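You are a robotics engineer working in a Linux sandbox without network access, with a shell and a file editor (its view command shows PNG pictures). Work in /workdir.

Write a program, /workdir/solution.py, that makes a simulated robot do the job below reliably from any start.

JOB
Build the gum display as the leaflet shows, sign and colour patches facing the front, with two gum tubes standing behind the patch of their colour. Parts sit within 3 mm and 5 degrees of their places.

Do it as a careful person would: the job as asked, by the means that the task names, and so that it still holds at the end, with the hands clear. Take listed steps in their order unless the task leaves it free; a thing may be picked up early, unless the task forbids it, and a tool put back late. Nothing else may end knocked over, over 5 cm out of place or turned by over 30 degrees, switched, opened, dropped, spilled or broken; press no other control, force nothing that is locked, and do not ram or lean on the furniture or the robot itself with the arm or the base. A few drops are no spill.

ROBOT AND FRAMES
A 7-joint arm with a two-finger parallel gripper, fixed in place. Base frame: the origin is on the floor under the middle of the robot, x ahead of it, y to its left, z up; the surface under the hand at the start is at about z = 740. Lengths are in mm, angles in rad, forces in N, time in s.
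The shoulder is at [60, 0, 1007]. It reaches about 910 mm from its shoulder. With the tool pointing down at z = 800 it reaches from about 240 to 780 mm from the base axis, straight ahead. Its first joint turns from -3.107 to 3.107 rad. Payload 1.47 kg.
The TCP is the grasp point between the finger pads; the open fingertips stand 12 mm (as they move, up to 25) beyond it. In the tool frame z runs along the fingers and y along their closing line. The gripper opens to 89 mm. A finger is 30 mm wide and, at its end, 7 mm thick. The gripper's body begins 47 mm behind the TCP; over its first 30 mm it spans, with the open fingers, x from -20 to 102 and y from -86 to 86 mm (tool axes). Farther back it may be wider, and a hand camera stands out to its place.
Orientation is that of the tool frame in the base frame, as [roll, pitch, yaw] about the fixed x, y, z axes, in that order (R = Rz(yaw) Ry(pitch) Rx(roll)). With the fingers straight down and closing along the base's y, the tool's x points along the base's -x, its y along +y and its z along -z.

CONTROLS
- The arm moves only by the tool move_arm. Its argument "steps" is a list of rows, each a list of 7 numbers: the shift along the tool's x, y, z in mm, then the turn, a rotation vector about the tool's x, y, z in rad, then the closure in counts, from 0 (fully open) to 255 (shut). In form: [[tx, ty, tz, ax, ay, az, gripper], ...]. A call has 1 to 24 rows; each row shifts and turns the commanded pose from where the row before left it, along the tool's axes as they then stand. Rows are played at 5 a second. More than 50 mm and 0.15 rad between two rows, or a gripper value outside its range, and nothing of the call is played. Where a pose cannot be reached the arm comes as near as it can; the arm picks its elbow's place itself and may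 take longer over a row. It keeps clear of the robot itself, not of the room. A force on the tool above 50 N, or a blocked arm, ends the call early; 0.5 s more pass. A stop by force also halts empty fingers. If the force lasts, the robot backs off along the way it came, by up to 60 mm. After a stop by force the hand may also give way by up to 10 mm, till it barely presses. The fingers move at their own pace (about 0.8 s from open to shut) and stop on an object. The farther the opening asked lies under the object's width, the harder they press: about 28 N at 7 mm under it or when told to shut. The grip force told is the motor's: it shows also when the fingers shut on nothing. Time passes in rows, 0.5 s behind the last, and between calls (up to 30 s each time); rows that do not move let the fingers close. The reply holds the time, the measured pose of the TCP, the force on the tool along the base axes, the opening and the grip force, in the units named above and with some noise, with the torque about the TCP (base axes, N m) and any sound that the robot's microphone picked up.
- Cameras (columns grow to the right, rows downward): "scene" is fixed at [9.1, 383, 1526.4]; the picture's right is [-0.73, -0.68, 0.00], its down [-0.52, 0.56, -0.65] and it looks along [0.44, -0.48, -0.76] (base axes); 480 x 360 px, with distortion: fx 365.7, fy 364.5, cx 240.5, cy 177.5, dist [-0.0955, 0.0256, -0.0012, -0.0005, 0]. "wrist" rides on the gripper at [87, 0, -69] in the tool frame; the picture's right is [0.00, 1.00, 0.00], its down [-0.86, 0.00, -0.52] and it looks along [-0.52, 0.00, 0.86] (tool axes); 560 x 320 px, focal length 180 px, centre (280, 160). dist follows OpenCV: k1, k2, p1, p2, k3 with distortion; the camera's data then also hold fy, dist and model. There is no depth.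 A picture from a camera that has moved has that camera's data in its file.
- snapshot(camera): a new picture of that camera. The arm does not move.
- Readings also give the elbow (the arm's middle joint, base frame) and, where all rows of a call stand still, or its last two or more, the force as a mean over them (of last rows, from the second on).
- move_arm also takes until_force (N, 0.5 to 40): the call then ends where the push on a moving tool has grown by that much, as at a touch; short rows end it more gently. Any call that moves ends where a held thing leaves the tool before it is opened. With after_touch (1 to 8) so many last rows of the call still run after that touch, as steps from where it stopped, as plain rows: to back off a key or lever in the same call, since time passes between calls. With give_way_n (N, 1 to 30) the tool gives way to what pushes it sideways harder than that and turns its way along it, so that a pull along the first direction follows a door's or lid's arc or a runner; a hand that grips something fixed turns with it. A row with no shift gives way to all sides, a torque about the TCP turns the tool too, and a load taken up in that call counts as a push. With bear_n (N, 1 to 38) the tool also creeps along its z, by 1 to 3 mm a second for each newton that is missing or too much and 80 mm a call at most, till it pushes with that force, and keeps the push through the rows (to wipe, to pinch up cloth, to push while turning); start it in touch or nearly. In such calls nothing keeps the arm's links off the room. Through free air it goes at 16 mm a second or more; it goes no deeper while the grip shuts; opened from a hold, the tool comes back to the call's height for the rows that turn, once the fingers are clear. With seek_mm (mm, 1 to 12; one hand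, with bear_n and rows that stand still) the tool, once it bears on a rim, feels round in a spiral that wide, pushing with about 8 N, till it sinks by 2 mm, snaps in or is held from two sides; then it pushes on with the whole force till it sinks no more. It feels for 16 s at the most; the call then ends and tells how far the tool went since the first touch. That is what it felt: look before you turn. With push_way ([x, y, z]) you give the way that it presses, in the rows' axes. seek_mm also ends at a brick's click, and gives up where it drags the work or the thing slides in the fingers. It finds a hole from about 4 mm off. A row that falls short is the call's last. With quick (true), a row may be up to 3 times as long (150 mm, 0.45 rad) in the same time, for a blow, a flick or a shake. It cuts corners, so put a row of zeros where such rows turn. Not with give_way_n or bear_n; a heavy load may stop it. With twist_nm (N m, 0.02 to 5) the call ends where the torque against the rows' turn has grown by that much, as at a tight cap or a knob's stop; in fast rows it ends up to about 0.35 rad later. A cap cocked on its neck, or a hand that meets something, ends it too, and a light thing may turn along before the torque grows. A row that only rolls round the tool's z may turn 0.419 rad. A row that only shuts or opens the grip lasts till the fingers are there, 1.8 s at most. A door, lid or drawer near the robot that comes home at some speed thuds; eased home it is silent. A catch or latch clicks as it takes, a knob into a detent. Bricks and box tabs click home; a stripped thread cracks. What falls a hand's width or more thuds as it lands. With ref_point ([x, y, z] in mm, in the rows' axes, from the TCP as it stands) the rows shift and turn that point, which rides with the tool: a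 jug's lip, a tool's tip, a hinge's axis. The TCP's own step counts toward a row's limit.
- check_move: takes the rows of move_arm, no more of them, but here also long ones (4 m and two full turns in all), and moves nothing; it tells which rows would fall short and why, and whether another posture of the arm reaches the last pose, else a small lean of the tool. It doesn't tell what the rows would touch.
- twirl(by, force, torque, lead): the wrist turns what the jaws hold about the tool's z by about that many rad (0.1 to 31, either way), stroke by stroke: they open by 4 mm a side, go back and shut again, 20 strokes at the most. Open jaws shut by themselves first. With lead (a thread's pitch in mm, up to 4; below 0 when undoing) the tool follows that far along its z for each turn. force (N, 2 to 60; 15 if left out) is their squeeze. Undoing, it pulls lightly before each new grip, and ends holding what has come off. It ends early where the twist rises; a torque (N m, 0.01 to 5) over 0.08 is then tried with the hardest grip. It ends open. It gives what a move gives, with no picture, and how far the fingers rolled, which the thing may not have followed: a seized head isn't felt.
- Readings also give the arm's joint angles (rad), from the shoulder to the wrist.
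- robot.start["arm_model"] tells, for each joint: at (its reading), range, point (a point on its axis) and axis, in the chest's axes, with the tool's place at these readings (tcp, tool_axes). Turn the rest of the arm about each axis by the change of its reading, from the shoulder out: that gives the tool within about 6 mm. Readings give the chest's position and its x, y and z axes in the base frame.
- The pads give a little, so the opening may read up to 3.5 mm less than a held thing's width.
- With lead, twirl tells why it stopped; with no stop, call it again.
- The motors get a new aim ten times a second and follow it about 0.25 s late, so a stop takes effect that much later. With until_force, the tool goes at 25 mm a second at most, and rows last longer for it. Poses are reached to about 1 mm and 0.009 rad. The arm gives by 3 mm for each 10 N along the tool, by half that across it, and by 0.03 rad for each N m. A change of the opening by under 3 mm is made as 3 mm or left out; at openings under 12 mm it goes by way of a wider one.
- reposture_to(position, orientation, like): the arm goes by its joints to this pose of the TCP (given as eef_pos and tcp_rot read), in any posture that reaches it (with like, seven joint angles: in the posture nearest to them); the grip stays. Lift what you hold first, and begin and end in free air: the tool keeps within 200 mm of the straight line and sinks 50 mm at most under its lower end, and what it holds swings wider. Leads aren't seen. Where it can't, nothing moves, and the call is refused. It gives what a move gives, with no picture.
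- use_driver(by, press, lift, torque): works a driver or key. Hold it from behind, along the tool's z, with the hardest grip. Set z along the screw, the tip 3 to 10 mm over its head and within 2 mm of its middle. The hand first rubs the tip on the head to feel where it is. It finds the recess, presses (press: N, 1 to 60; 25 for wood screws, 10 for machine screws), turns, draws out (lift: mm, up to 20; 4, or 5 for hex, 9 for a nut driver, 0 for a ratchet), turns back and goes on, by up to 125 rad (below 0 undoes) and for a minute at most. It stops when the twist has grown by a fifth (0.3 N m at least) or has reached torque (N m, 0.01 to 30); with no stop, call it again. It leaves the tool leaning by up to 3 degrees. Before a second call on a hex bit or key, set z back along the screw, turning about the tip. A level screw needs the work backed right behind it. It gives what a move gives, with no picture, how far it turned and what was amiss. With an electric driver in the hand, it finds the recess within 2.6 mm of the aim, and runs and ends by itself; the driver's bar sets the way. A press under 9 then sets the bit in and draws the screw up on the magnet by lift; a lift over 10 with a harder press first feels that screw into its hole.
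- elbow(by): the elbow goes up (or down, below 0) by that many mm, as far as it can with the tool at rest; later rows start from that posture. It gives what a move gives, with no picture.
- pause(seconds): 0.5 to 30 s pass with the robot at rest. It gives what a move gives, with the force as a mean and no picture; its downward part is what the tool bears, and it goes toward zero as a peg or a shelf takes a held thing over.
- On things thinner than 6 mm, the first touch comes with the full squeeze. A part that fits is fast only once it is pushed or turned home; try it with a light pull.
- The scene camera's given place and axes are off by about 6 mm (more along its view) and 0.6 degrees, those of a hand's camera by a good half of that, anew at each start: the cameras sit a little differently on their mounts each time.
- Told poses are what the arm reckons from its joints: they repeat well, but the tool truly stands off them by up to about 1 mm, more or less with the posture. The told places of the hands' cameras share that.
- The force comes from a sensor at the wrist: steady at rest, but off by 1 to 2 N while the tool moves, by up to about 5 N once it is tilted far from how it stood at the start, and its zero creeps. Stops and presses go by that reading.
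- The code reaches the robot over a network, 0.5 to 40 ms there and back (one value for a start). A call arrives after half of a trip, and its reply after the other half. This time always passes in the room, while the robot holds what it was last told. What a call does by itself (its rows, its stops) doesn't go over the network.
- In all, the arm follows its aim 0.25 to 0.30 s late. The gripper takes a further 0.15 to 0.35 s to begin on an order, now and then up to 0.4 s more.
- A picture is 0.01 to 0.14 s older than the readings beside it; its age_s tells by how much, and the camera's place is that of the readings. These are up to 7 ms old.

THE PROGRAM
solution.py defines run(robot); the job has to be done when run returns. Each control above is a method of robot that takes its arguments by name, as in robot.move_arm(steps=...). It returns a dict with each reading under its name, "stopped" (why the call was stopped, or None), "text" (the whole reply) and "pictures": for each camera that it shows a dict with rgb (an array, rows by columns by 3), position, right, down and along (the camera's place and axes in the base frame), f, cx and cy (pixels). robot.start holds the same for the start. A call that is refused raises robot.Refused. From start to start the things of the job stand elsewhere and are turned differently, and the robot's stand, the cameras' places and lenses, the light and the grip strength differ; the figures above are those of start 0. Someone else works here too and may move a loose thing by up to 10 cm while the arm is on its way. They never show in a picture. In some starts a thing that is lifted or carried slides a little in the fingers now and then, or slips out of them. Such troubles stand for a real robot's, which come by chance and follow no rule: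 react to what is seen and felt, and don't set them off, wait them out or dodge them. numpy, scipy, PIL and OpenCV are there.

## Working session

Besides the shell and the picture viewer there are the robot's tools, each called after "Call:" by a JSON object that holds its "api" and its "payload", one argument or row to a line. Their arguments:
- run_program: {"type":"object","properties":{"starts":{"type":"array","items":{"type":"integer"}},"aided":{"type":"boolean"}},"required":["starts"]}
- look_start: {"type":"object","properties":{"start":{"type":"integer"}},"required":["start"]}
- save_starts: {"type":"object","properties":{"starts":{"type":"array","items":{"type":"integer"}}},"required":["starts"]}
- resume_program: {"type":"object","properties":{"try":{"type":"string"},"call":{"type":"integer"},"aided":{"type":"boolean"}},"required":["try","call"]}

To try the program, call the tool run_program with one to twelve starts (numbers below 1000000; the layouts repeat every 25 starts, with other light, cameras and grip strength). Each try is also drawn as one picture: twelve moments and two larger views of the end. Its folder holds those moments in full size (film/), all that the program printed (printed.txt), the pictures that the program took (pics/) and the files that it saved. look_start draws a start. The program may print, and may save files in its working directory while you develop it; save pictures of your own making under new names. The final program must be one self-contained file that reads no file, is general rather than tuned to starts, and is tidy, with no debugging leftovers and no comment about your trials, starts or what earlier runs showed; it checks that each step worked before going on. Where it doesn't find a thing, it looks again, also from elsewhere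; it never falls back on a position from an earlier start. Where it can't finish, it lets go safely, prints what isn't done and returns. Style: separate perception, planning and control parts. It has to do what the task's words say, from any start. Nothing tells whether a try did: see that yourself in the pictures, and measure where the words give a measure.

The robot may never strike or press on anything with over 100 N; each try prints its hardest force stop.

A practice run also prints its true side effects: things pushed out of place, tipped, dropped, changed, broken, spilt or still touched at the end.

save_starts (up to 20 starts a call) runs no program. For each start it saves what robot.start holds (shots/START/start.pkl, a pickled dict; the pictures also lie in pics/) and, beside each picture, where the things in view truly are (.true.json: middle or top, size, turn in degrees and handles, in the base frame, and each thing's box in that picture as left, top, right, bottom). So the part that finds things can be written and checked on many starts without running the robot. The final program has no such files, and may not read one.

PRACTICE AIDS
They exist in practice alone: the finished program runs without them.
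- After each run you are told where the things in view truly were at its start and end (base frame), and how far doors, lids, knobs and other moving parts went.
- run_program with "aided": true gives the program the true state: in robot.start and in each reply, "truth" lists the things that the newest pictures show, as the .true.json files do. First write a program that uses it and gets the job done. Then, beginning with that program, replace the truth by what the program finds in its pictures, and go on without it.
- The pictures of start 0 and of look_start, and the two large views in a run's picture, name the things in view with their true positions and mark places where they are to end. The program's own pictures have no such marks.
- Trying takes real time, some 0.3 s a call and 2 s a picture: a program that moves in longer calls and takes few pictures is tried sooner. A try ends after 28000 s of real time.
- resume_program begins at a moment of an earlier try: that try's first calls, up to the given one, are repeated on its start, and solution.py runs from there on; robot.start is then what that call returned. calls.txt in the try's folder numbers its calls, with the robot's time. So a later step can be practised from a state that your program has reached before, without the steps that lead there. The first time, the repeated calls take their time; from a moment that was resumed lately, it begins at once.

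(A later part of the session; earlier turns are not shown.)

```bash
cd /workdir && cat src/a_model.py
```

```text
"""Builds the gum display of the leaflet and stocks it with gum tubes.

The file has five parts: geometry and the shapes of the kit, perception, planning, control,
and the job itself. Lengths are in mm, angles in rad; a pose is a 4 x 4 matrix.
"""
from dataclasses import dataclass, replace
from functools import cached_property, lru_cache
from itertools import product

import cv2
import numpy as np
from scipy.ndimage import gaussian_filter, gaussian_filter1d
from scipy.optimize import least_squares, linear_sum_assignment
from scipy.spatial import ConvexHull, cKDTree
from scipy.spatial.transform import Rotation

cv2.setNumThreads(1)


class Trouble(Exception):
    """The job cannot go on."""


class Setback(Trouble):
    """A step did not work out, but can be begun again."""


# ======================================================================================
# Geometry
# ======================================================================================

X, Y, Z = np.eye(3)


def turn(vector):
    return Rotation.from_rotvec(np.asarray(vector, float)).as_matrix()


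def pose(position=(0, 0, 0), rotation=None):
    matrix = np.eye(4)
    matrix[:3, 3] = position
    if rotation is not None:
        matrix[:3, :3] = rotation
    return matrix


def upright(position, yaw):
    return pose(position, turn(Z * yaw))


def inverse(frame):
    return pose(-frame[:3, :3].T @ frame[:3, 3], frame[:3, :3].T)


def carry(frame, points):
    return np.asarray(points, float) @ frame[:3, :3].T + frame[:3, 3]


def shifted(frame, shift):
    return pose(frame[:3, 3] + shift, frame[:3, :3])


def nudged(frame, twist):
    """The frame after a shift and a turn along its own axes."""
    return frame @ pose(twist[:3], turn(twist[3:]))


def offset(frame, other):
    """The twist that takes frame to other, along the axes of frame."""
    step = inverse(frame) @ other
    return np.r_[step[:3, 3], Rotation.from_matrix(step[:3, :3]).as_rotvec()]


def heading(frame):
    return np.arctan2(frame[1, 0], frame[0, 0])


def wrapped(angle):
    return (angle + np.pi) % (2 * np.pi) - np.pi


def unit(vectors):
    return vectors / np.maximum(np.linalg.norm(vectors, axis=-1, keepdims=True), 1e-9)


def circle(radius, count, centre=(0, 0)):
    angles = 2 * np.pi * np.arange(count) / count
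    return np.c_[np.cos(angles), np.sin(angles)] * radius + centre


def rectangle(x0, x1, y0, y1):
    return np.array([(x0, y0), (x1, y0), (x1, y1), (x0, y1)], float)


def extruded(outline, axis, level):
    """A flat outline as points in space, at the given level along the axis."""
    return np.insert(np.asarray(outline, float), axis, level, axis=1)


def prism(outline, axis, low, high):
    return np.vstack([extruded(outline, axis, low), extruded(outline, axis, high)])


class Solid:
    """A convex body, held as its corners and its bounding planes."""

    def __init__(self, corners):
        self.corners = np.asarray(corners, float)
        planes = np.unique(np.round(ConvexHull(self.corners).equations, 5), axis=0)
        self.normals, self.levels = planes[:, :3], -planes[:, 3]

    def distance(self, points):
        """A lower bound of each point's distance from the solid; negative inside it."""
        return (points @ self.normals.T - self.levels).max(axis=1)

    def blocks(self, eye, points, grow):
        """Which sight lines from the eye to the points cross the solid, grown by a margin."""
        gap = self.levels + grow - self.normals @ eye
        rate = (points - eye) @ self.normals.T
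        crossing = gap / np.where(np.abs(rate) < 1e-9, 1e-9, rate)
        enter = np.where(rate < 0, crossing, 0).max(axis=1)
        leave = np.where(rate >= 0, crossing, 1).min(axis=1)
        return np.maximum(enter, 0) < np.minimum(leave, 1)


class Shape:
    """A rigid thing: convex solids that fill it, and the edges that a camera may see."""

    SPACING = 1.25

    def __init__(self, colour=None, period=2 * np.pi):
        self.colour = colour
        self.period = period  # the turn about z after which its outline is the same; 0 if round
        self.solids = []
        self.edges = []

    def add_edge(self, start, end, face, other_face, kind="sharp"):
        """kind: 'sharp' has corners at its ends, 'arc' has none, 'round' shows only in profile."""
        self.edges.append((start, end, face, other_face, kind))

    def add_prism_edges(self, outline, axis, low, high, curved=False):
        """The edges of an anticlockwise outline that is drawn out along an axis."""
        along = np.eye(3)[axis]
        sides = np.roll(outline, -1, axis=0) - outline
        normals = extruded(unit(np.c_[sides[:, 1], -sides[:, 0]]), axis, 0)
        lower, upper = extruded(outline, axis, low), extruded(outline, axis, high)
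        for i, normal in enumerate(normals):
            j = (i + 1) % len(outline)
            self.add_edge(lower[i], lower[j], -along, normal, "arc" if curved else "sharp")
            self.add_edge(upper[i], upper[j], along, normal, "arc" if curved else "sharp")
            self.add_edge(lower[j], upper[j], normal, normals[j], "round" if curved else "sharp")

    def add_opening(self, outline, height, curved=False):
        """The rim of a hole in a top face."""
        rim = extruded(outline, 2, height)
        for start, end in zip(rim, np.roll(rim, -1, axis=0)):
            self.add_edge(start, end, Z, Z, "arc" if curved else "sharp")

    @cached_property
    def hull(self):
        return Solid(np.vstack([solid.corners for solid in self.solids]))

    @cached_property
    def bounds(self):
        return self.hull.corners.min(axis=0), self.hull.corners.max(axis=0)

    @cached_property
    def box(self):
        low, high = self.bounds
        return Solid(prism(rectangle(low[0], high[0], low[1], high[1]), 2, low[2], high[2]))

    @cached_property
    def samples(self):
        """Points along all edges, as a table of arrays."""
        rows = []
        for number, (start, end, face, other_face, kind) in enumerate(self.edges):
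            length = np.linalg.norm(end - start)
            count = int(length / 2 / self.SPACING)
            if kind == "arc":
                number = -1 - round(start[2])
            for rank in range(-count, count + 1):
                along = rank * self.SPACING
                rows.append(((start + end) / 2 + along * (end - start) / length,
                             (end - start) / length, face, other_face, number, rank,
                             99.0 if kind == "arc" else length / 2 - abs(along), kind == "round"))
        names = "point tangent face other_face edge rank margin round".split()
        return {name: np.array(column) for name, column in zip(names, zip(*rows))}

    @cached_property
    def crown(self):
        """Points round the top faces, the angles of their normals, and a point on top, mid-way."""
        table = self.samples
        faces = np.stack([table["face"], table["other_face"]])
        rows = np.flatnonzero((faces[..., 2].max(axis=0) > 0.9) & (np.abs(table["tangent"][:, 2]) < 0.4))
        rows = rows[table["point"][rows, 2] > self.top(table["point"][rows]) - 1]
        rows = rows[np.linspace(0, len(rows) - 1, min(len(rows), 80)).astype(int)]
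        normals = np.arctan2(table["tangent"][rows, 0], -table["tangent"][rows, 1])
        spot = np.array([[4.5, 0, 0]] if self.bounds[1][0] > 5 else [[0, 9, 0]], float)
        return table["point"][rows], normals, spot[0] + Z * self.top(spot)

    def top(self, points):
        """The height of the hull's top over each of the points."""
        up = self.hull.normals[:, 2] > 0.5
        normals, levels = self.hull.normals[up], self.hull.levels[up]
        return ((levels - points[:, :2] @ normals[:, :2].T) / normals[:, 2]).min(axis=1)

    @cached_property
    def skin(self):
        """Points on the edges and across the faces of the solids, for clearance tests."""
        clouds = []
        for solid in self.solids:
            pairs = np.array(np.triu_indices(len(solid.corners), 1)).T
            for start, end in solid.corners[pairs]:
                clouds.append(np.linspace(start, end, int(np.linalg.norm(end - start) / 3) + 2))
        cloud = np.vstack(clouds)
        depth = np.min([solid.distance(cloud) for solid in self.solids], axis=0)
        cloud = cloud[depth > -0.5]
        return cloud[np.unique(np.round(cloud / 2.5), axis=0, return_index=True)[1]]


@dataclass(eq=False)
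class Body:
    """A shape at a pose. The lowest `sunk` mm of it are hidden in a rack."""
    name: str
    shape: Shape
    pose: np.ndarray
    sunk: float = -1.0

    @property
    def position(self):
        return self.pose[:3, 3]

    def at(self, new_pose, sunk=None):
        return Body(self.name, self.shape, new_pose, self.sunk if sunk is None else sunk)


# ======================================================================================
# The kit, as the leaflet shows it
#
# The display's frame lies on top of the base, midway between its two slots: x points to
# the back, y to the left, z up. A part's frame lies in the middle of its underside and is
# parallel to the display's frame once the part is in place.
# ======================================================================================

THICKNESS = 5.0
NOTCH = 5.6
CHAMFER = 1.0
BASE_HEIGHT = 20.0
BASE_FRONT, BASE_BACK, BASE_HALF_WIDTH = -72.0, 93.0, 113.7
SLOT_Y, SLOT_DEPTH = 95.0, 12.0
WALL_PITCH, LANE_PITCH = 48.0, 47.5
STEP_HEIGHT, DIVIDER_LEVEL = 28.0, 30.0
POST_X, POST_Y, POST_HEIGHT, SOCKET_DEPTH, FORK_DEPTH = 76.0, 75.0, 135.0, 16.0, 20.0
TUBE_RADIUS, TUBE_HEIGHT = 17.5, 76.0
LANES = LANE_PITCH * np.array([1.5, 0.5, -0.5, -1.5])
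PATCH_HEIGHT = 23.0
FLAVOURS = ("teal", "orange", "purple", "white")


def notched_line(half_length, first, last, notches, width):
    """The upper or lower border of a plate; notches are pairs of place and inner level."""
    def level(place):
        return np.interp(place, (-half_length, half_length), (first, last))

    line = [(-half_length, first)]
    for place, inner in notches:
        left, right = place - width / 2, place + width / 2
        bevel = CHAMFER * np.sign(inner - level(place))
        line += [(left - CHAMFER, level(left - CHAMFER)), (left, level(left) + bevel), (left, inner),
                 (right, inner), (right, level(right) + bevel), (right + CHAMFER, level(right + CHAMFER))]
    return np.array(line + [(half_length, last)], float)


def plate(colour, axis, length, heights, above=(), below=(), thickness=THICKNESS, notch=NOTCH):
    """An upright plate whose faces look along the axis, with notches from above and below."""
    top = notched_line(length / 2, *heights, above, notch)
    bottom = notched_line(length / 2, 0, 0, below, notch)
    shape = Shape(colour, np.pi if heights[0] == heights[1] else 2 * np.pi)
    shape.add_prism_edges(np.vstack([bottom, top[::-1]]), axis, -thickness / 2, thickness / 2)
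    cuts = np.unique(np.r_[top[:, 0], bottom[:, 0]])
    for left, right in zip(cuts, cuts[1:]):
        strip = [(place, np.interp(place + inward, *line.T)) for line in (top, bottom)
                 for place, inward in ((left, 1e-4), (right, -1e-4))]
        shape.solids.append(Solid(prism(strip, axis, -thickness / 2, thickness / 2)))
    return shape


def wall(height):
    return plate("yellow", 0, 216, (height, height),
                 above=[(lane * LANE_PITCH, (height + 30) / 2) for lane in (-1, 0, 1)],
                 below=[(side * SLOT_Y, height / 2) for side in (-1, 1)])


def base_plate():
    shape = Shape("white")
    outline = rectangle(BASE_FRONT, BASE_BACK, -BASE_HALF_WIDTH, BASE_HALF_WIDTH)
    shape.solids.append(Solid(prism(outline, 2, -BASE_HEIGHT, 0)))
    shape.add_opening(outline, 0)
    for side in (-1, 1):
        slot, socket = side * SLOT_Y, side * POST_Y
        shape.add_opening(rectangle(-62.3, 62.3, slot - NOTCH / 2, slot + NOTCH / 2), 0)
        shape.add_opening(rectangle(POST_X - 6.3, POST_X + 6.3, socket - 8.3, socket + 8.3), 0)
    return shape


def step_block():
    shape = Shape("black", np.pi)
    outline = rectangle(-19, 19, -88, 88)
    shape.solids.append(Solid(prism(outline, 2, 0, STEP_HEIGHT)))
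    shape.add_prism_edges(outline, 2, 0, STEP_HEIGHT)
    for side in (-1, 1):
        shape.add_opening(circle(4.3, 12, (0, side * LANE_PITCH)), STEP_HEIGHT, curved=True)
    return shape


def gum_tube(colour):
    shape = Shape(colour, 0)
    shape.solids.append(Solid(prism(circle(TUBE_RADIUS - 0.2, 12), 2, 0, TUBE_HEIGHT)))
    shape.add_prism_edges(circle(TUBE_RADIUS, 40), 2, 0, TUBE_HEIGHT, curved=True)
    return shape


BASE = base_plate()
SHAPES = {
    "side panel": plate("red", 1, 124, (60, 98), above=[(-WALL_PITCH, 35), (0, 44), (WALL_PITCH, 49)]),
    "step block": step_block(),
    "tall wall": wall(74),
    "medium wall": wall(64),
    "low wall": wall(46),
    "lane divider": plate("blue", 1, 120, (24, 48), below=[(-WALL_PITCH, 8), (0, 17), (WALL_PITCH, 22)]),
    "sign post": plate("red", 1, 12, (POST_HEIGHT, POST_HEIGHT), above=[(0, POST_HEIGHT - FORK_DEPTH)],
                       thickness=16, notch=3.6),
    "header sign": plate("white", 0, 210, (72, 72), thickness=3),
    **{f"{colour} gum tube": gum_tube(colour) for colour in FLAVOURS},
}


def footing(name):
    """How high a waiting part stands over the mat, and how much of it its rack hides."""
    if name.endswith(("tube", "block")):
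        return 0.0, 1.0
    return 4.0, 18.0 if name == "sign post" else 12.0


def rack_under(part):
    """The piece of rack round the foot of a waiting part."""
    (left, near, _), (right, far, _) = part.shape.bounds
    shape = Shape()
    shape.solids.append(Solid(prism(rectangle(left - 17, right + 17, near - 17, far + 17), 2, -4, part.sunk - 2)))
    return Body("rack", shape, part.pose)


# ======================================================================================
# The hand, in the tool's frame
# ======================================================================================

FULL_OPENING = 88.8
LINK = 55.0


def link_angle(opening):
    return np.arcsin((opening / 2 - 8.95) / LINK)


def fingertip(opening):
    """How far the fingertips stand beyond the TCP: they swing on parallel links."""
    return LINK * np.cos(link_angle(opening)) - 30.0


@lru_cache(maxsize=None)
def hand_shape(opening):
    shape = Shape()
    tip, inner, swing = fingertip(opening), opening / 2, link_angle(opening)
    pivot = np.array([35.0, -91.0])
    joint = pivot + LINK * np.array([np.sin(swing), np.cos(swing)])
    elbow = pivot + 49.8 * np.array([np.sin(swing + 0.383), np.cos(swing + 0.383)])
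    pieces = [(rectangle(inner, inner + 7, tip - 18, tip), 15),
              (rectangle(inner, inner + 13.5, tip - 40, tip - 18), 16),
              ([(inner, tip - 40), (inner + 19, tip - 40), (inner + 33, tip - 56),
                (inner + 33, tip - 68), (inner, tip - 68)], 17),
              ([(inner, tip - 68), (inner + 22, tip - 68), (30, -76), (10, -76)], 18),
              (np.vstack([circle(7.5, 6, corner) for corner in (pivot, elbow, joint)]), 8)]
    for outline, half_width in pieces:
        for side in (-1, 1):
            shape.solids.append(Solid(prism(np.array(outline) * (side, 1), 0, -half_width, half_width)))
    housing = np.vstack([extruded(rectangle(-26, 26, -51, 51), 2, -66), extruded(circle(44, 8), 2, -150)])
    wrist = prism(circle(48, 8), 2, -260, -150)
    electronics = prism(rectangle(-58, -30, -19, 19), 2, -130, -77)
    camera = prism([(30, -130), (110, -90), (103, -60), (75, -66), (30, -110)], 1, -20, 20)
    shape.solids += [Solid(corners) for corners in (housing, wrist, electronics, camera)]
    return shape


def hand(tool, opening):
    return Body("hand", hand_shape(int(round(opening))), tool)
```

```bash
cd /workdir && cat src/f_job.py src/z_dev.py
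```

```text
# ======================================================================================
# The job
# ======================================================================================

MAT_LEVEL = 745.0
KIT = [step.name for step in sorted(building_steps() + stocking_steps(FLAVOURS),
                                    key=lambda step: -SHAPES[step.name].bounds[1][2])]
HALF_TURN = upright((0, 0, 0), np.pi)


class Bench:
    """What is known of the bench, and the looking by which it is kept up to date."""

    def __init__(self, robot, arm):
        self.robot, self.arm = robot, arm
        self.mount = inverse(arm.tool) @ told_place(robot.start["pictures"]["wrist"])
        self.grey = None
        self.display = None
        self.built = [Body("base", BASE, pose(), -5)]  # in the display's frame
        self.loose, self.racks, self.views = [], [], []

    @property
    def mat(self):
        return self.display[2, 3] - BASE_HEIGHT - 1

    def assembly(self):
        return [] if self.display is None else moved(self.built, pose(), self.display)

    def things(self, but=None):
        return [body for body in self.assembly() + self.loose if body is not but]

    def obstacles(self, but=None):
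        return self.things(but) + self.racks

    def snap(self):
        picture = self.robot.snapshot(camera="wrist")["pictures"]["wrist"]
        tool = self.arm.tool
        keep(self, picture, tool)  #DEV
        return View(picture, tool @ self.mount, hand(tool, self.arm.opening), self.grey)

    def way_to(self, start, end, held=None):
        load = [hand(pose(), FULL_OPENING)] + [held] * bool(held)
        return route(start, end, load, self.things(), MAT_LEVEL + 85)

    def travel(self, end, held=None):
        self.arm.move(*self.way_to(self.arm.aim, end, held))

    def look(self, target, distance, stances):
        """A view of the target from the first stance (yaw and lean) that the arm can take, or None."""
        for yaw, lean in stances:
            camera = tool_turn(yaw, lean) @ self.mount[:3, :3]
            tool = pose(target - distance * camera[:, 2], camera) @ inverse(self.mount)
            if hand_room(tool, self.arm.opening, self.obstacles()) > 12:
                if self.arm.reaches(*self.way_to(self.arm.aim, tool)):
                    self.travel(tool)
                    return self.snap()
        return None

    def look_down(self, target, distance):
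        yaw = np.arctan2(target[1], target[0]) if self.display is None else heading(self.display)
        return self.look(target, distance, [(yaw + np.pi + spin, lean) for spin in (0, 1.2, -1.2) for lean in (0.4, 0.15)])

    def find_display(self):
        """Looks where the scene camera sees a likely base, then all over the bench."""
        level = MAT_LEVEL + BASE_HEIGHT
        picture = self.robot.snapshot(camera="scene")["pictures"]["scene"]
        chart = Chart([View(picture, told_place(picture))], 350 * X, 600, cell=5)
        targets = [guess[:3, 3] for guess in chart.candidates(BASE, level, 1)]
        targets += [turn(Z * angle) @ (520, 0, level) for angle in (0, 0.6, -0.6, 1.2, -1.2, 1.8, -1.8)]
        for target in targets:
            view = self.look_down(target, 410)
            guesses = Chart([view], target, 300, cell=3).candidates(BASE, level, 3) if view else []
            fits = [locate([view], self.built[0].at(guess), [], 12) for guess in guesses]
            note("base", [(round(float(f.support), 2), f.count) for f in fits])  #DEV
            best = max(fits, key=lambda result: result.count, default=None)
            if best and best.support > 0.6 and best.count > 80 and self.measure_display(best.pose):
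                return
        raise Trouble("the display's base was not found")

    def measure_display(self, rough):
        """Looks at the base from all sides, which also tells how the camera sits on the hand."""
        sightings, views = [], []
        for yaw, lean in ((np.pi, 0.4), (np.pi / 2, 0.4), (np.pi / 2, 0), (np.pi, 0), (-np.pi / 2, 0), (-np.pi / 2, 0.4)):
            view = self.look(carry(rough, 10 * X), 275 - 70 * lean, [(heading(rough) + yaw, lean)])
            if not view:
                continue
            if not sightings:
                turns = [locate([view], self.built[0].at(guess), [], 9) for guess in (rough, rough @ pose(21 * X) @ HALF_TURN)]
                note("turns", [(round(float(f.support), 2), f.count) for f in turns])  #DEV
                rough = max(turns, key=lambda result: result.count).pose
            near = locate([view], self.built[0].at(rough), [], 9).pose
            seen = fit([view], [self.built[0].at(near)], [], near, np.repeat([10, 0.03], 3))
            if seen.support > 0.6:
                sightings.append((view.hand.pose, seen))
                views.append(view)
        if len(sightings) < 4:
            return False
        self.grey = mat_colour(views, rough)
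        self.mount, self.display = calibrate(sightings, self.mount, rough)
        note("display", self.display[:3, 3], np.degrees(heading(self.display)), "grey", self.grey)  #DEV
        return True

    def survey(self, spots, distance):
        """Looks down at the spots and adds the parts of the kit that aren't known yet."""
        views = [view for spot in spots if (view := self.look_down(spot, distance))]
        self.views += views
        middle = np.mean(spots, axis=0)
        chart = Chart(views, middle, np.abs(spots - middle).max() + 140)
        for name in self.missing() if views else ():
            part = chart.find(name, self.mat, self.things())
            if part:
                if part.shape.period < 4 and part.pose[:3, 0] @ self.display[:3, 0] < 0:
                    part.pose = part.pose @ HALF_TURN
                note("found", name, offset(self.display, part.pose) * [1, 1, 1, 57.3, 57.3, 57.3])  #DEV
                self.loose.append(part)
                self.racks += [rack_under(part)] * (part.sunk > 2)

    def missing(self):
        names = list(KIT)
        for body in self.built[1:] + self.loose:
            names.remove(body.name)
        return names

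    def survey_all(self):
        lines = ((20, 1), (-110, -1), (-240, 1))
        self.survey(carry(self.display, [(x, way * y, 30) for x, way in lines for y in (-270, -90, 90, 270)]), 265)

    def search_round(self, point):
        self.survey(np.array([*point[:2], self.mat + 50]) + extruded(circle(75, 4), 2, 0), 250)

    def sight(self, view, body):
        """The fit of an upright body that should stand where it was last seen."""
        span = np.abs(body.shape.bounds[1][:2]).max()
        spread = (1.5, 1.5, 1.0, 0.003, 0.003, min(1.5 / span, 0.03) if body.shape.period else 1e-4)
        result = fit([view], [body], self.things(body), body.pose, spread, reaches=(4, 2.5, 1.5))
        note("   see", body.name, offset(body.pose, result.pose) * [1, 1, 1, 1e3, 1e3, 1e3], result.support, result.count, result.expected, SHARES)  #DEV
        return result

    def confirm(self, part):
        """Checks that the part and its free-standing neighbours are where they were; finds them again if not."""
        view = self.snap()
        seen = self.sight(view, part)
        gone = [part] * (seen.support < 0.55)
        for body in nearby(self.loose, part.position, 190):
            if body is not part and body.sunk < 2:
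                result = self.sight(view, body)
                gone += [body] * (result.expected > 25 and result.support < 0.3)
        part.pose = seen.pose
        for body in gone:
            note("gone", body.name, body.position)  #DEV
            self.loose.remove(body)
            self.search_round(body.position)
        return not gone

    def sight_assembly(self, view, held):
        """The display's pose as this view shows it."""
        spread = (1.2, 1.2, 0.6, 0.002, 0.002, 0.004)
        result = fit([view], self.assembly(), self.loose + [held.at(view.hand.pose @ held.pose)], self.display, spread,
                     reaches=(3, 2, 1.2))
        note("   display", offset(self.display, result.pose) * [1, 1, 1, 1e3, 1e3, 1e3], result.support, result.count)  #DEV
        return result.pose

    def sight_held(self, view, held):
        """The held part as this view shows it, in the tool's frame."""
        tool = view.hand.pose
        body = held.at(tool @ held.pose)
        for spread in ((4, 1, 4, 0.008, 0.05, 0.008), (0.7, 1, 0.7, 0.006, 0.004, 0.008)):
            result = fit([view], [body], self.things(), tool, spread, reaches=(4, 2.5, 1.5, 1.2))
            note("   held", offset(tool, result.pose) * [1, 1, 1, 1e3, 1e3, 1e3], np.sqrt(np.diag(result.doubt)) * [1, 1, 1, 1e3, 1e3, 1e3], result.support, result.count)  #DEV
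        return held.at(inverse(tool) @ result.pose @ held.pose)


class Job:
    """Takes the leaflet's steps in their order."""

    def __init__(self, robot):
        self.arm = Arm(robot)
        self.bench = Bench(robot, self.arm)
        self.colours = None

    def run(self):
        self.bench.find_display()
        self.bench.survey_all()
        for step in building_steps():
            self.take_step(step)
        for step in stocking_steps(self.colours):
            self.take_step(step)
        self.arm.shift(Z * 100, 30)

    def take_step(self, step):
        note("=====", step.name, step.place, "call", CALLS[0])  #DEV
        for _ in range(6):
            try:
                part = self.choose(step)
                if step.name == "low wall":
                    self.face_patches(part)
                if step.name == "header sign" and printed_side(self.bench.views, part, self.bench.things(part)) < 0:
                    part.pose = part.pose @ HALF_TURN
                grasp, held = self.pick(part, step)
                self.insert(step, grasp, held)
                return
            except Setback as setback:
                print(f"{step.name}: {setback}; trying again")
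        raise Trouble(f"the {step.name} could not be put in place")

    def choose(self, step):
        parts = [body for body in self.bench.loose if body.name == step.name]
        if not parts:
            raise Trouble(f"no {step.name} was found")
        return min(parts, key=lambda body: np.linalg.norm(body.position - carry(self.bench.display, step.place)))

    def face_patches(self, wall):
        """Finds the wall's face with the patches, makes that its front, and reads them."""
        for _ in range(2):
            stances = [(heading(wall.pose) + spin, lean) for lean in (0, -0.25) for spin in (0.5, -0.5, 0.9, -0.9, 0)]
            view = self.bench.look(carry(wall.pose, PATCH_HEIGHT * Z), 210, stances)
            self.colours = view and read_patches(view, wall, self.bench.things(wall))
            note("colours", self.colours)  #DEV
            if self.colours:
                return
            wall.pose = wall.pose @ HALF_TURN
        raise Trouble("the low wall's colour patches could not be read")

    def plan(self, part, goal, entry, rolls=(0.0,)):
        """The best grasp with which the arm reaches the part and its goal, or None."""
        bench = self.bench
        for grasp in roomy_grasps(part, goal, bench.obstacles(part), bench.mount, rolls)[:25]:
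            seat, held = goal @ grasp.hold, part.at(inverse(grasp.hold))
            carrying = bench.way_to(grasp.tool, shifted(seat, Z * (entry + 8)), held)
            if self.arm.reaches(shifted(grasp.tool, 50 * Z), grasp.tool, *carrying, seat):
                note("grasp", grasp.hold[:3, 3], np.degrees([tool_yaw(grasp.hold), np.arccos(-grasp.hold[2, 2])]), grasp.rooms)  #DEV
                return grasp
        return None

    def close_on(self, part, grasp):
        """Takes a last look at the part, goes down to it and grips it; gives the grasp as it was made."""
        arm, bench = self.arm, self.bench
        arm.closure = closure_for(grasp.opening)
        bench.travel(shifted(grasp.tool, 45 * Z))
        part.pose = grasp.part.pose
        if not bench.confirm(part):
            raise Setback("things have been moved")
        grasp = replace(grasp, part=part)
        arm.play(way(arm.aim, shifted(grasp.tool, 34 * Z), 6) + way(shifted(grasp.tool, 34 * Z), grasp.tool, 4), until_force=6)
        arm.rest()
        note("   at grasp", offset(grasp.tool, arm.tool) * [1, 1, 1, 1e3, 1e3, 1e3])  #DEV
        arm.set_fingers(SHUT)
        note("   closed", arm.opening, arm.reading["finger_force"], arm.reading["force"], offset(grasp.tool, arm.tool) * [1, 1, 1, 1e3, 1e3, 1e3])  #DEV
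        if abs(arm.opening - grasp.width) > 0.3 * grasp.width + 1:
            raise Trouble(f"the fingers did not close on the {part.name}")
        return grasp

    def drag_clear(self, part):
        arm, bench = self.arm, self.bench
        spot = clearing(part, bench.obstacles(part))
        grasp = spot is not None and self.plan(part, spot, 0, rolls=(0.2, -0.2, 0.3, -0.3, 0.4, -0.4))
        if not grasp:
            raise Trouble(f"the hand has no room to take the {part.name}")
        self.close_on(part, grasp)
        arm.shift(3 * Z, 2)
        arm.shift(spot[:3, 3] - part.position, 4, until_force=10)
        arm.shift(-3 * Z, 1, until_force=4)
        arm.set_fingers(closure_for(grasp.opening))
        arm.shift(50 * Z, 12)
        bench.loose.remove(part)
        bench.search_round(spot[:3, 3])

    def pick(self, part, step):
        arm, bench = self.arm, self.bench
        grasp = self.plan(part, bench.display @ step.goal, step.entry)
        if not grasp:
            self.drag_clear(part)
            raise Setback("it had to be drawn clear first")
        grasp = self.close_on(part, grasp)
        slip = offset(grasp.tool, arm.tool) * (1, 0, 1, 0, 1, 0)
        held = part.at(inverse(nudged(grasp.hold, slip)), sunk=-1)
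        bench.loose.remove(part)
        arm.shift(Z * (part.sunk + 8), 4, until_force=15)
        note("   lifted", arm.opening, arm.reading["force"])  #DEV
        return grasp, held

    def insert(self, step, grasp, held):
        arm, bench = self.arm, self.bench
        bench.travel(shifted(bench.display @ step.goal @ inverse(held.pose), Z * (step.entry + 8)), held)
        for attempt in range(3):
            view = bench.snap()
            note("   width", arm.opening)  #DEV
            if arm.opening < 0.5 * grasp.width:
                raise Trouble("lost it")
            seen = bench.sight_held(view, held)
            seat = bench.sight_assembly(view, seen) @ step.goal @ inverse(seen.pose)
            above = shifted(seat, Z * (step.entry + 4))
            arm.move(above)
            low, high = held.shape.bounds
            arm.line_up(above, carry(seen.pose, [0.9 * low * (1, 1, 0), 0.9 * high * (1, 1, 0)]))
            for k in range(4):
                arm.shift(Z * (seat[2, 3] - 5 - arm.tool[2, 3]), 1.5, until_force=4)
                gap = arm.tool[2, 3] - seat[2, 3]
                note("   gap", gap, arm.reading["force"], arm.reading["torque"], (arm.tool[:3, 3] - seat[:3, 3]))  #DEV
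                if gap < 3:
                    break
                centre = arm.aim
                radius = 0.8 + 0.5 * k
                arm.play([pose(centre[:3, 3] + [*shift, -1.5], centre[:3, :3]) for shift in np.vstack([circle(radius, 8), circle(radius, 8), [[0, 0]]])])
                note("   wiggled", arm.tool[2, 3] - seat[2, 3], arm.reading["force"], arm.reading["torque"])  #DEV
            if gap < 3:
                break
            arm.move(shifted(seat, Z * (step.entry + 8)), stride=10)
        else:
            raise Trouble(f"the {step.name} does not go in")
        arm.shift(-3 * Z, 0.7, until_force=8)
        note("   pressed", arm.tool[2, 3] - seat[2, 3], arm.reading["force"], arm.reading["torque"])  #DEV
        arm.set_fingers(closure_for(grasp.width + 2 * grasp.gap))
        arm.shift(12 * Z, 4)
        arm.move(shifted(arm.aim, 35 * Z))
        placed = Body(step.name, held.shape, bench.display @ step.goal)
        bench.sight(bench.snap(), placed)
        bench.built.append(Body(step.name, held.shape, step.goal, max(-step.place[2], 0) + 1))


def run(robot):
    robot = counted(robot)  #DEV
    try:
        Job(robot).run()
    except Trouble as trouble:
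        print("Not finished:", trouble)
    finally:  #DEV
        dump()  #DEV


np.set_printoptions(precision=2, suppress=True, linewidth=200)
CALLS = [0]
KEPT = {}
SHARES = np.zeros(3)
LOG = []
def note(*items):
    LOG.append(" ".join(str(round(float(i), 2) if isinstance(i, (float, np.floating)) else i) for i in items))
class counted:
    def __init__(self, robot): self.robot = robot
    def __getattr__(self, name):
        thing = getattr(self.robot, name)
        if callable(thing) and name[0].islower():
            def call(**kw):
                CALLS[0] += 1
                return thing(**kw)
            return call
        return thing
def keep(bench, picture, tool):
    note("   snap", CALLS[0])
    KEPT[CALLS[0]] = dict(tool=tool, mount=bench.mount, opening=bench.arm.opening, grey=bench.grey, display=bench.display,
                          built=[(b.name, b.pose, b.sunk) for b in bench.built], loose=[(b.name, b.pose, b.sunk) for b in bench.loose])
def dump():
    import pickle
    pickle.dump(KEPT, open("kept.pkl", "wb"))
    open("log.txt", "w").write("\n".join(LOG) + "\n")
```

```bash
cd /workdir && cat src/b_edges.py src/c_find.py
```

```text
# ======================================================================================
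# Perception: pictures, and fitting known shapes to their edges
# ======================================================================================

HUES = {  # middle and half width of the hue in degrees, least saturation
    "red": (2, 17, 0.42), "orange": (38, 17, 0.62), "yellow": (48, 15, 0.5),
    "teal": (162, 30, 0.35), "blue": (221, 24, 0.3), "purple": (298, 28, 0.3),
}


def ramp(value, zero, one):
    return np.clip((value - zero) / (one - zero), 0, 1)


def likeness(rgb, colour, grey):
    """How much each pixel looks like the colour, from 0 to 1; grey is the mat's colour."""
    balanced = np.float32(rgb * (grey.mean() / grey))
    hue, saturation, value = cv2.split(cv2.cvtColor(balanced, cv2.COLOR_RGB2HSV))
    if colour in HUES:
        middle, width, least = HUES[colour]
        apart = np.abs((hue - middle + 180) % 360 - 180)
        return ramp(apart, width, 0.6 * width) * ramp(saturation, 0.65 * least, least)
    brightness = np.log(np.maximum(value, 1) / grey.mean())
    if colour == "black":
        return ramp(brightness, -0.2, -1.0) * ramp(saturation, 0.6, 0.4)
    return ramp(brightness, -0.2, 0.35) * ramp(saturation, 0.35, 0.22)


def pixels(image, places):
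    """The image's values at places between its pixels."""
    places = np.float32(places)
    grid = places.reshape(len(places), -1, 2)
    values = cv2.remap(image, grid[..., 0], grid[..., 1], cv2.INTER_LINEAR, borderMode=cv2.BORDER_REPLICATE)
    return values.reshape(places.shape[:-1] + image.shape[2:])


def told_place(picture):
    axes = np.array([picture["right"], picture["down"], picture["along"]], float).T
    return pose(picture["position"], Rotation.from_matrix(axes).as_matrix())


class View:
    """A picture with its camera's pose (x right, y down, z along) and the hand that shows in it."""

    LIP = 44  # rows of the hand camera's picture that its housing may cover

    def __init__(self, picture, place, hand_body=None, grey=None):
        self.rgb = np.float32(picture["rgb"])
        self.focal = np.array([picture["f"], picture.get("fy", picture["f"])])
        self.centre = np.array([picture["cx"], picture["cy"]]) - 0.5
        self.lens = picture.get("dist")
        self.place = place
        self.hand = hand_body
        self.grey = np.median(self.rgb.reshape(-1, 3), axis=0) if grey is None else grey
        self.maps = {}

    @property
    def eye(self):
        return self.place[:3, 3]

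    @cached_property
    def tones(self):
        """The picture on a scale on which dark and bright edges have a like contrast."""
        return 16 * np.sqrt(self.rgb + 8)

    def likeness(self, colour):
        if colour not in self.maps:
            self.maps[colour] = likeness(cv2.GaussianBlur(self.rgb, (0, 0), 0.6), colour, self.grey)
        return self.maps[colour]

    def project(self, points):
        """The pixels of points, and whether they lie in the picture."""
        local = carry(inverse(self.place), points)
        flat = local[..., :2] / np.maximum(local[..., 2:], 1.0)
        spread = (flat ** 2).sum(axis=-1, keepdims=True)
        inside = local[..., 2] > 10
        if self.lens is not None:
            k1, k2, p1, p2, k3 = self.lens
            inside &= spread[..., 0] < 1.2 * ((self.centre / self.focal) ** 2).sum() + 0.2
            flat = (flat * (1 + spread * (k1 + spread * (k2 + spread * k3)) + 2 * flat @ [[p2], [p1]])
                    + spread * [p2, p1])
        places = flat * self.focal + self.centre
        size = np.array(self.rgb.shape[1::-1]) - (0, self.LIP if self.hand else 0)
        return places, inside & ((places > 2) & (places < size - 3)).all(axis=-1)

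    def pull(self, points, normals):
        """How many pixels each point moves along its normal for a mm along x, y and z."""
        local = carry(inverse(self.place), points)
        flat = normals * self.focal / local[:, 2:]
        return np.c_[flat, -(flat * local[:, :2]).sum(axis=1) / local[:, 2]] @ self.place[:3, :3].T

    def hides(self, body, points, grow):
        """Which of the points the body covers."""
        back = inverse(body.pose)
        eye, local = carry(back, self.eye), carry(back, points)
        near = np.flatnonzero(body.shape.box.blocks(eye, local, grow))
        hidden = np.zeros(len(points), bool)
        for solid in body.shape.solids:
            if len(near) and solid.distance(eye[None])[0] > 3 + grow or grow < 0:
                hidden[near] |= solid.blocks(eye, local[near], grow)
        return hidden

    @cached_property
    def open_pixels(self):
        """1 where the picture shows something else than the hand."""
        mask = np.ones(self.rgb.shape[:2], np.float32)
        for solid in self.hand.shape.solids[:-3] if self.hand else ():
            corners = self.project(carry(self.hand.pose, solid.corners))[0]
            cv2.fillConvexPoly(mask, cv2.convexHull(np.int32(np.clip(corners, -3000, 3000))), 0)
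        return cv2.erode(mask, np.ones((13, 13), np.uint8))


class Traces:
    """Points on the edges of a body that a view should show, with the picture across each."""

    STEP = 0.25

    def __init__(self, view, body, scenery, reach, spacing=3.5):
        self.view = view
        table = body.shape.samples
        sight = carry(inverse(body.pose), view.eye) - table["point"]
        shown = [(table[face] * sight).sum(axis=1) > 0 for face in ("face", "other_face")]
        profile = shown[0] != shown[1]
        rows = np.flatnonzero((profile | shown[0] & ~table["round"]) & (table["point"][:, 2] > body.sunk))
        points = carry(body.pose, table["point"][rows])
        places, inside = view.project(points)
        inside[inside] = ~view.hides(body, points[inside], -0.05)
        for other in scenery + [view.hand] * bool(view.hand):
            inside[inside] = ~view.hides(other, points[inside], 1.2)
        rows, points, places = rows[inside], points[inside], places[inside]

        axes = body.pose[:3, :3]
        run = (view.project(points + 0.1 * table["tangent"][rows] @ axes.T)[0] - places) * 10
        scale = np.linalg.norm(run, axis=1)
        normals = unit(np.c_[-run[:, 1], run[:, 0]])
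        outward = (table["face"][rows] + table["other_face"][rows]) @ axes.T
        normals[(view.pull(points, normals) * outward).sum(axis=1) < 0] *= -1
        stride = np.maximum(np.round(spacing / (Shape.SPACING * scale + 1e-3)), 1)
        keep = (table["rank"][rows] % stride == 0) & (table["margin"][rows] * scale > 1.6)
        self.crowded = self._crowded(places, normals, table["edge"][rows])[keep]
        self.points, self.places, self.normals = points[keep], places[keep], normals[keep]
        self.profile = profile[rows][keep]
        self.edges = table["edge"][rows][keep]
        self.steps = np.arange(-reach - 2, reach + 2.01, self.STEP)
        self.strength = self._strength(body.shape.colour) if len(self) else np.zeros((0, len(self.steps)))

    def __len__(self):
        return len(self.points)

    @staticmethod
    def _crowded(places, normals, edges):
        """Points with another edge so close beside them that the two blur into one."""
        crowded = np.zeros(len(places), bool)
        first, second = cKDTree(places).query_pairs(3.5, output_type="ndarray").T
        apart = np.abs(((places[first] - places[second]) * normals[first]).sum(axis=1))
        parallel = np.abs((normals[first] * normals[second]).sum(axis=1)) > 0.9
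        close = (edges[first] != edges[second]) & parallel & (apart > 0.45) & (apart < 2.2)
        crowded[first[close]] = crowded[second[close]] = True
        return crowded

    def _strength(self, colour):
        """The contrast at each step along the normals, where the body's colour lies inside."""
        line = self.places[:, None] + self.steps[:, None] * self.normals[:, None]
        beside = np.c_[-self.normals[:, 1], self.normals[:, 0]][:, None]
        tones = np.mean([pixels(self.view.tones, line + k * beside) for k in (-1, 0, 1)], axis=0)
        slope = gaussian_filter1d(tones, 0.6 / self.STEP, axis=1, order=1) / self.STEP
        strength = np.linalg.norm(slope, axis=2)
        if colour in HUES:
            inner = pixels(self.view.likeness(colour), line - 1.5 * self.normals[:, None])
            strength *= gaussian_filter1d(ramp(inner, 0.0, 0.3), 1.5 / self.STEP, axis=1) > 0.25
        return strength

    def peaks(self, reach):
        """For each point the step to the best edge within reach, and whether there is one."""
        middle = self.strength[:, 1:-1]
        summit = (middle >= self.strength[:, :-2]) & (middle > self.strength[:, 2:]) & (middle > 4.5)
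        summit &= (self.strength[:, :-2] > 0) & (self.strength[:, 2:] > 0)
        steps = self.steps[1:-1]
        merit = np.where(summit & (np.abs(steps) <= reach), middle * np.exp(-(steps / reach) ** 2), 0)
        best, row = merit.argmax(axis=1) + 1, np.arange(len(self))
        left, top, right = (self.strength[row, best + k] for k in (-1, 0, 1))
        fine = (left - right) / (2 * np.minimum(left - 2 * top + right, -1e-6))
        return self.steps[best] + self.STEP * np.clip(fine, -1, 1), merit.max(axis=1, initial=0) > 0

    def slopes(self, frame):
        """How far each point moves across its edge for a twist of the frame that carries it."""
        pull = self.view.pull(self.points, self.normals)
        return np.c_[pull @ frame[:3, :3], np.cross(self.points - frame[:3, 3], pull) @ frame[:3, :3]]


def robust_step(slopes, misses, drift, spread, scale):
    """The least-squares step for edge misses with outliers, and for a prior on each unknown."""
    step = np.zeros(len(spread))
    for width in scale * np.array([4, 2, 1.5, 1, 1, 1]):
        weights = 1 / (1 + ((misses - slopes @ step) / width) ** 2) ** 2 / 0.35 ** 2
        normal = slopes.T @ (slopes * weights[:, None]) + np.diag(1 / spread ** 2)
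        step = np.linalg.solve(normal, slopes.T @ (weights * misses) - drift / spread ** 2)
    return step, np.linalg.inv(normal)


@dataclass
class Fit:
    pose: np.ndarray
    support: float      # the share of edge points found, with weight on those that run crosswise
    count: int          # how many edge points were found
    expected: int       # how many should have shown
    doubt: np.ndarray   # the covariance of the pose, as a twist along its own axes


def moved(bodies, frame, new_frame):
    change = new_frame @ inverse(frame)
    return [body.at(change @ body.pose) for body in bodies]


def trace_all(views, bodies, scenery, reach, spacing=3.5):
    traces = [Traces(view, body, [other for other in bodies if other is not body] + scenery, reach, spacing)
              for view in views for body in bodies]
    return [trace for trace in traces if len(trace)]


def search(views, bodies, scenery, frame, ranges, reach):
    """The frame at which the bodies' edges gather most contrast, out of a grid of twists.

    ranges maps an axis of the twist to the values to try on it."""
    traces = trace_all(views, bodies, scenery, reach, spacing=6)
    if not traces:
        return frame
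    grid = np.stack(np.meshgrid(*ranges.values(), indexing="ij"), axis=-1).reshape(-1, len(ranges))
    score = np.zeros(len(grid))
    for trace in traces:
        strength = gaussian_filter1d(trace.strength / (trace.strength + 10), 0.6 / Traces.STEP, axis=1)
        strength[:, [0, -1]] = np.median(strength)
        places = (trace.slopes(frame)[:, list(ranges)] @ grid.T - trace.steps[0]) / Traces.STEP
        columns = np.clip(np.rint(places).astype(int), 0, len(trace.steps) - 1)
        score += np.take_along_axis(strength, columns, axis=1).sum(axis=0)
    twist = np.zeros(6)
    twist[list(ranges)] = grid[score.argmax()]
    return nudged(frame, twist)


def fit(views, bodies, scenery, frame, spread, start=None, reaches=(2.5, 1.5, 1.2)):
    """Moves bodies that are fixed to a frame till their edges lie on those in the views.

    spread tells how far the frame is expected to lie from where it is given."""
    spread, current = np.asarray(spread, float), frame if start is None else start
    for reach in reaches:
        traces = trace_all(views, moved(bodies, frame, current), scenery, reach)
        if not traces:
            return Fit(current, 0.0, 0, 0, np.diag(spread ** 2))
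        misses, found = (np.concatenate(column) for column in zip(*(t.peaks(reach) for t in traces)))
        slopes = np.vstack([trace.slopes(current) for trace in traces])
        clear = ~np.concatenate([trace.crowded for trace in traces])
        use = found & clear
        step, doubt = robust_step(slopes[use], misses[use], offset(frame, current), spread, reach / 2.5)
        current = nudged(current, step)
        good = use & (np.abs(misses - slopes @ step) < 0.85)
        says = (unit(slopes[:, :3]) ** 2)[:, :2]
        says = np.c_[says > 2 * says[:, ::-1], np.ones(len(says))]
        shares = (good @ says + 1) / (clear @ says + 2)
        count, expected, support = int(good.sum()), int(clear.sum()), float(shares[2] + shares.min()) / 2
        SHARES[:] = shares  #DEV
    return Fit(current, support, count, expected, doubt)


# ======================================================================================
# Perception: finding things
# ======================================================================================

class Chart:
    """Views laid flat onto level slices of a square region, to spot the tops of upright things."""

    def __init__(self, views, centre, radius, cell=2.0):
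        self.views, self.cell, self.ballots = views, cell, {}
        ticks = np.arange(-radius, radius + cell, cell)
        self.ground = np.stack(np.meshgrid(ticks, ticks, indexing="ij"), axis=-1) + centre[:2]

    def slice(self, colour, height):
        """Per cell: the likeness to the colour, and the direction of edges beside that colour.

        The direction is a complex number with twice the angle of the edge's normal."""
        points = np.dstack([self.ground, np.full(self.ground.shape[:2], height)])
        seen, like, edges = 0, 0, 0
        for view in self.views:
            places, inside = view.project(points)
            steepness = unit(view.eye - points)[..., 2]
            weight = inside * pixels(view.open_pixels, places) * ramp(steepness, 0.4, 0.7)
            tones = pixels(view.tones, places)
            slope = cv2.Sobel(tones, -1, 0, 1, scale=1 / 8) + 1j * cv2.Sobel(tones, -1, 1, 0, scale=1 / 8)
            near = pixels(view.likeness(colour), places)
            edge = (slope ** 2).sum(axis=2) / ((np.abs(slope) ** 2).sum(axis=2) + 7 ** 2)
            seen, like = seen + weight, like + weight * near
            edges = edges + weight * edge * cv2.dilate(near, np.ones((5, 5), np.uint8))
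        seen = np.maximum(seen, min(1.5, 0.7 * len(self.views)))
        return like / seen, np.complex64(gaussian_filter(edges / seen, 0.6))

    def votes(self, shape, floor):
        """The places of the shape's top, its yaws, and how well each pair fits the edges."""
        points, normals, probe = shape.crown
        levels, layer = np.unique(np.round((points[:, 2] - probe[2]) / 6) * 6 + probe[2], return_inverse=True)
        likes, edges = zip(*(self.slice(shape.colour, floor + level) for level in levels))
        cells = np.argwhere(likes[np.abs(levels - probe[2]).argmin()] > 0.25)
        border = int(np.linalg.norm(points - probe, axis=1).max() / self.cell) + 2
        edges = np.pad(np.array(edges), ((0, 0), (border, border), (border, border)))
        yaws = np.arange(0, shape.period, min(2 / border, 0.1)) if shape.period else np.zeros(1)
        origins = np.ravel_multi_index((0, *(cells + border).T), edges.shape)[:, None]
        scores = []
        for yaw in yaws:
            steps = np.rint((points - probe) @ turn(Z * yaw).T / self.cell).astype(int)
            strides = (layer * edges.shape[1] + steps[:, 0]) * edges.shape[2] + steps[:, 1]
            directions = np.complex64(np.exp(-2j * (normals + yaw)) / len(points))
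            scores.append((edges.ravel()[origins + strides] @ directions).real)
        return extruded(self.ground[tuple(cells.T)], 2, floor + probe[2]), yaws, np.array(scores)

    def candidates(self, shape, floor, count, taken=()):
        """The likeliest poses of a shape that stands at the floor's height, away from known bodies."""
        if (shape, floor) not in self.ballots:
            self.ballots[shape, floor] = self.votes(shape, floor)
        places, yaws, scores = self.ballots[shape, floor]
        scores, poses = scores.copy(), []
        for body in taken:
            scores[:, body.shape.box.distance(carry(inverse(body.pose), places)) < 8] = 0
        while len(poses) < count and scores.max(initial=0) > 0.06:
            row, column = np.unravel_index(scores.argmax(), scores.shape)
            poses.append(upright(places[column], yaws[row]) @ pose(-shape.crown[2]))
            alike = np.abs(wrapped(yaws - yaws[row])) < 1.6
            scores[np.ix_(alike, np.linalg.norm(places - places[column], axis=1) < 14)] = 0
        return poses

    def find(self, name, mat, known):
        """The best fit of an upright part of that name that isn't known yet, or None."""
        shape, (lift, sunk) = SHAPES[name], footing(name)
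        best, body = 0.42, None
        for guess in self.candidates(shape, mat + lift, 3, known):
            views = sorted(self.views, key=lambda view: np.linalg.norm(view.eye - guess[:3, 3]))[:6]
            trial = Body(name, shape, guess, sunk)
            result = locate(views, trial, known, 4)
            note("   ", name, result.pose[:3, 3], np.degrees(heading(result.pose)), result.support, result.count)  #DEV
            trial = trial.at(result.pose)
            if result.support > best and result.count > 25 and not any(overlap(trial, other) for other in known):
                best, body = result.support, trial
        return body


def overlap(body, other):
    """Whether two bodies claim the same room."""
    middle = np.mean(body.shape.bounds, axis=0)
    inner = carry(body.pose, middle + 0.8 * (body.shape.skin[::5] - middle))
    return (other.shape.hull.distance(carry(inverse(other.pose), inner)) < 3).mean() > 0.1


def locate(views, body, scenery, slack):
    """Fits an upright body that is known to within the slack, in mm."""
    span = np.abs(body.shape.bounds[1][:2]).max()
    steps = np.linspace(-slack, slack, 2 * int(slack / 1.2) + 1)
    ranges = {0: steps, 1: steps}
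    if body.shape.period:
        ranges[5] = np.linspace(-1, 1, 11) * min(slack / span, 0.15)
    scale = max(view.focal[0] / np.linalg.norm(view.eye - body.position) for view in views)
    start = search(views, [body], scenery, body.pose, ranges, np.ceil(2 * slack * scale) + 2)
    spread = (slack, slack, 2.0, 0.004, 0.004, slack / span if body.shape.period else 1e-4)
    return fit(views, [body], scenery, body.pose, spread, start)


def calibrate(sightings, mount, display):
    """The hand camera's pose on the tool and the display's pose that best explain the sightings.

    A sighting is a pose of the tool with the fit of the base in a picture taken from there."""
    arm_doubt = np.diag(np.repeat([0.3, 0.001], 3) ** 2)
    whiteners = [np.linalg.inv(np.linalg.cholesky(4 * seen.doubt + arm_doubt)) for _, seen in sightings]

    def misses(unknowns):
        new_mount, new_display = nudged(mount, unknowns[:6]), nudged(display, unknowns[6:])
        rows = [unknowns[:6] / np.repeat([3.5, 0.007], 3), new_display[2, :2] / 0.001]
        for (tool, seen), whitener in zip(sightings, whiteners):
            rows.append(whitener @ offset(seen.pose, tool @ mount @ inverse(tool @ new_mount) @ new_display))
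        return np.concatenate(rows)

    best = least_squares(misses, np.zeros(12), loss="soft_l1", f_scale=2, x_scale=np.tile(np.repeat([1, 0.005], 3), 2))
    note("calibration", best.x[:6] * [1, 1, 1, 1e3, 1e3, 1e3], "rms", np.sqrt(np.mean(misses(best.x) ** 2)))  #DEV
    return nudged(mount, best.x[:6]), nudged(display, best.x[6:])


def mat_colour(views, display):
    """The colour of the mat round the base, by which the other colours are judged."""
    ring = carry(display, [(x, y, -BASE_HEIGHT) for x in (BASE_FRONT - 20, BASE_BACK + 20) for y in range(-100, 101, 5)])
    return np.median(np.vstack([pixels(view.rgb, places)[inside]
                                for view in views for places, inside in [view.project(ring)]]), axis=0)


def face_colours(view, body, scenery, points, colours):
    """How much the given points of a body look like each of the colours, or None if they don't show."""
    points = carry(body.pose, points)
    places, shown = view.project(points)
    for other in scenery + [body, view.hand]:
        shown &= ~view.hides(other, points, -0.2 if other is body else 1.0)
    if shown.mean() < 0.3:
        return None
    return np.array([pixels(view.likeness(colour), places[shown]).mean() for colour in colours])


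def read_patches(view, wall, scenery):
    """The colours of the low wall's patches from left to right, if its front shows them all."""
    scores = []
    for lane in LANES:
        patch = [(-THICKNESS / 2, lane + y, PATCH_HEIGHT + z) for y in np.linspace(-13, 13, 9) for z in (-5, -2, 2, 5)]
        scores.append(face_colours(view, wall, scenery, patch, FLAVOURS))
    if any(score is None for score in scores):
        return None
    note("patches", np.array(scores))  #DEV
    rows, columns = linear_sum_assignment(np.array(scores), maximize=True)
    if np.sort(np.array(scores)[rows, columns])[1] < 0.15:
        return None
    return [FLAVOURS[column] for column in columns]


def printed_side(views, sign, scenery):
    """Positive if the sign's green face is its front, negative if it is its back, near 0 if unseen."""
    greens = []
    for x in (-1.5, 1.5):
        face = [(x, y, z) for y in np.linspace(-95, 95, 20) for z in np.linspace(35, 68, 6)]
        seen = [face_colours(view, sign, scenery, face, ["teal"]) for view in views
                if np.sign(x) * unit(carry(inverse(sign.pose), view.eye) - (0, 0, 50))[0] > 0.25]
        greens.append([green[0] - 0.2 for green in seen if green is not None])
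    note("sign greens", *map(np.array, greens))  #DEV
    return max(greens[0], default=0) - max(greens[1], default=0)
```

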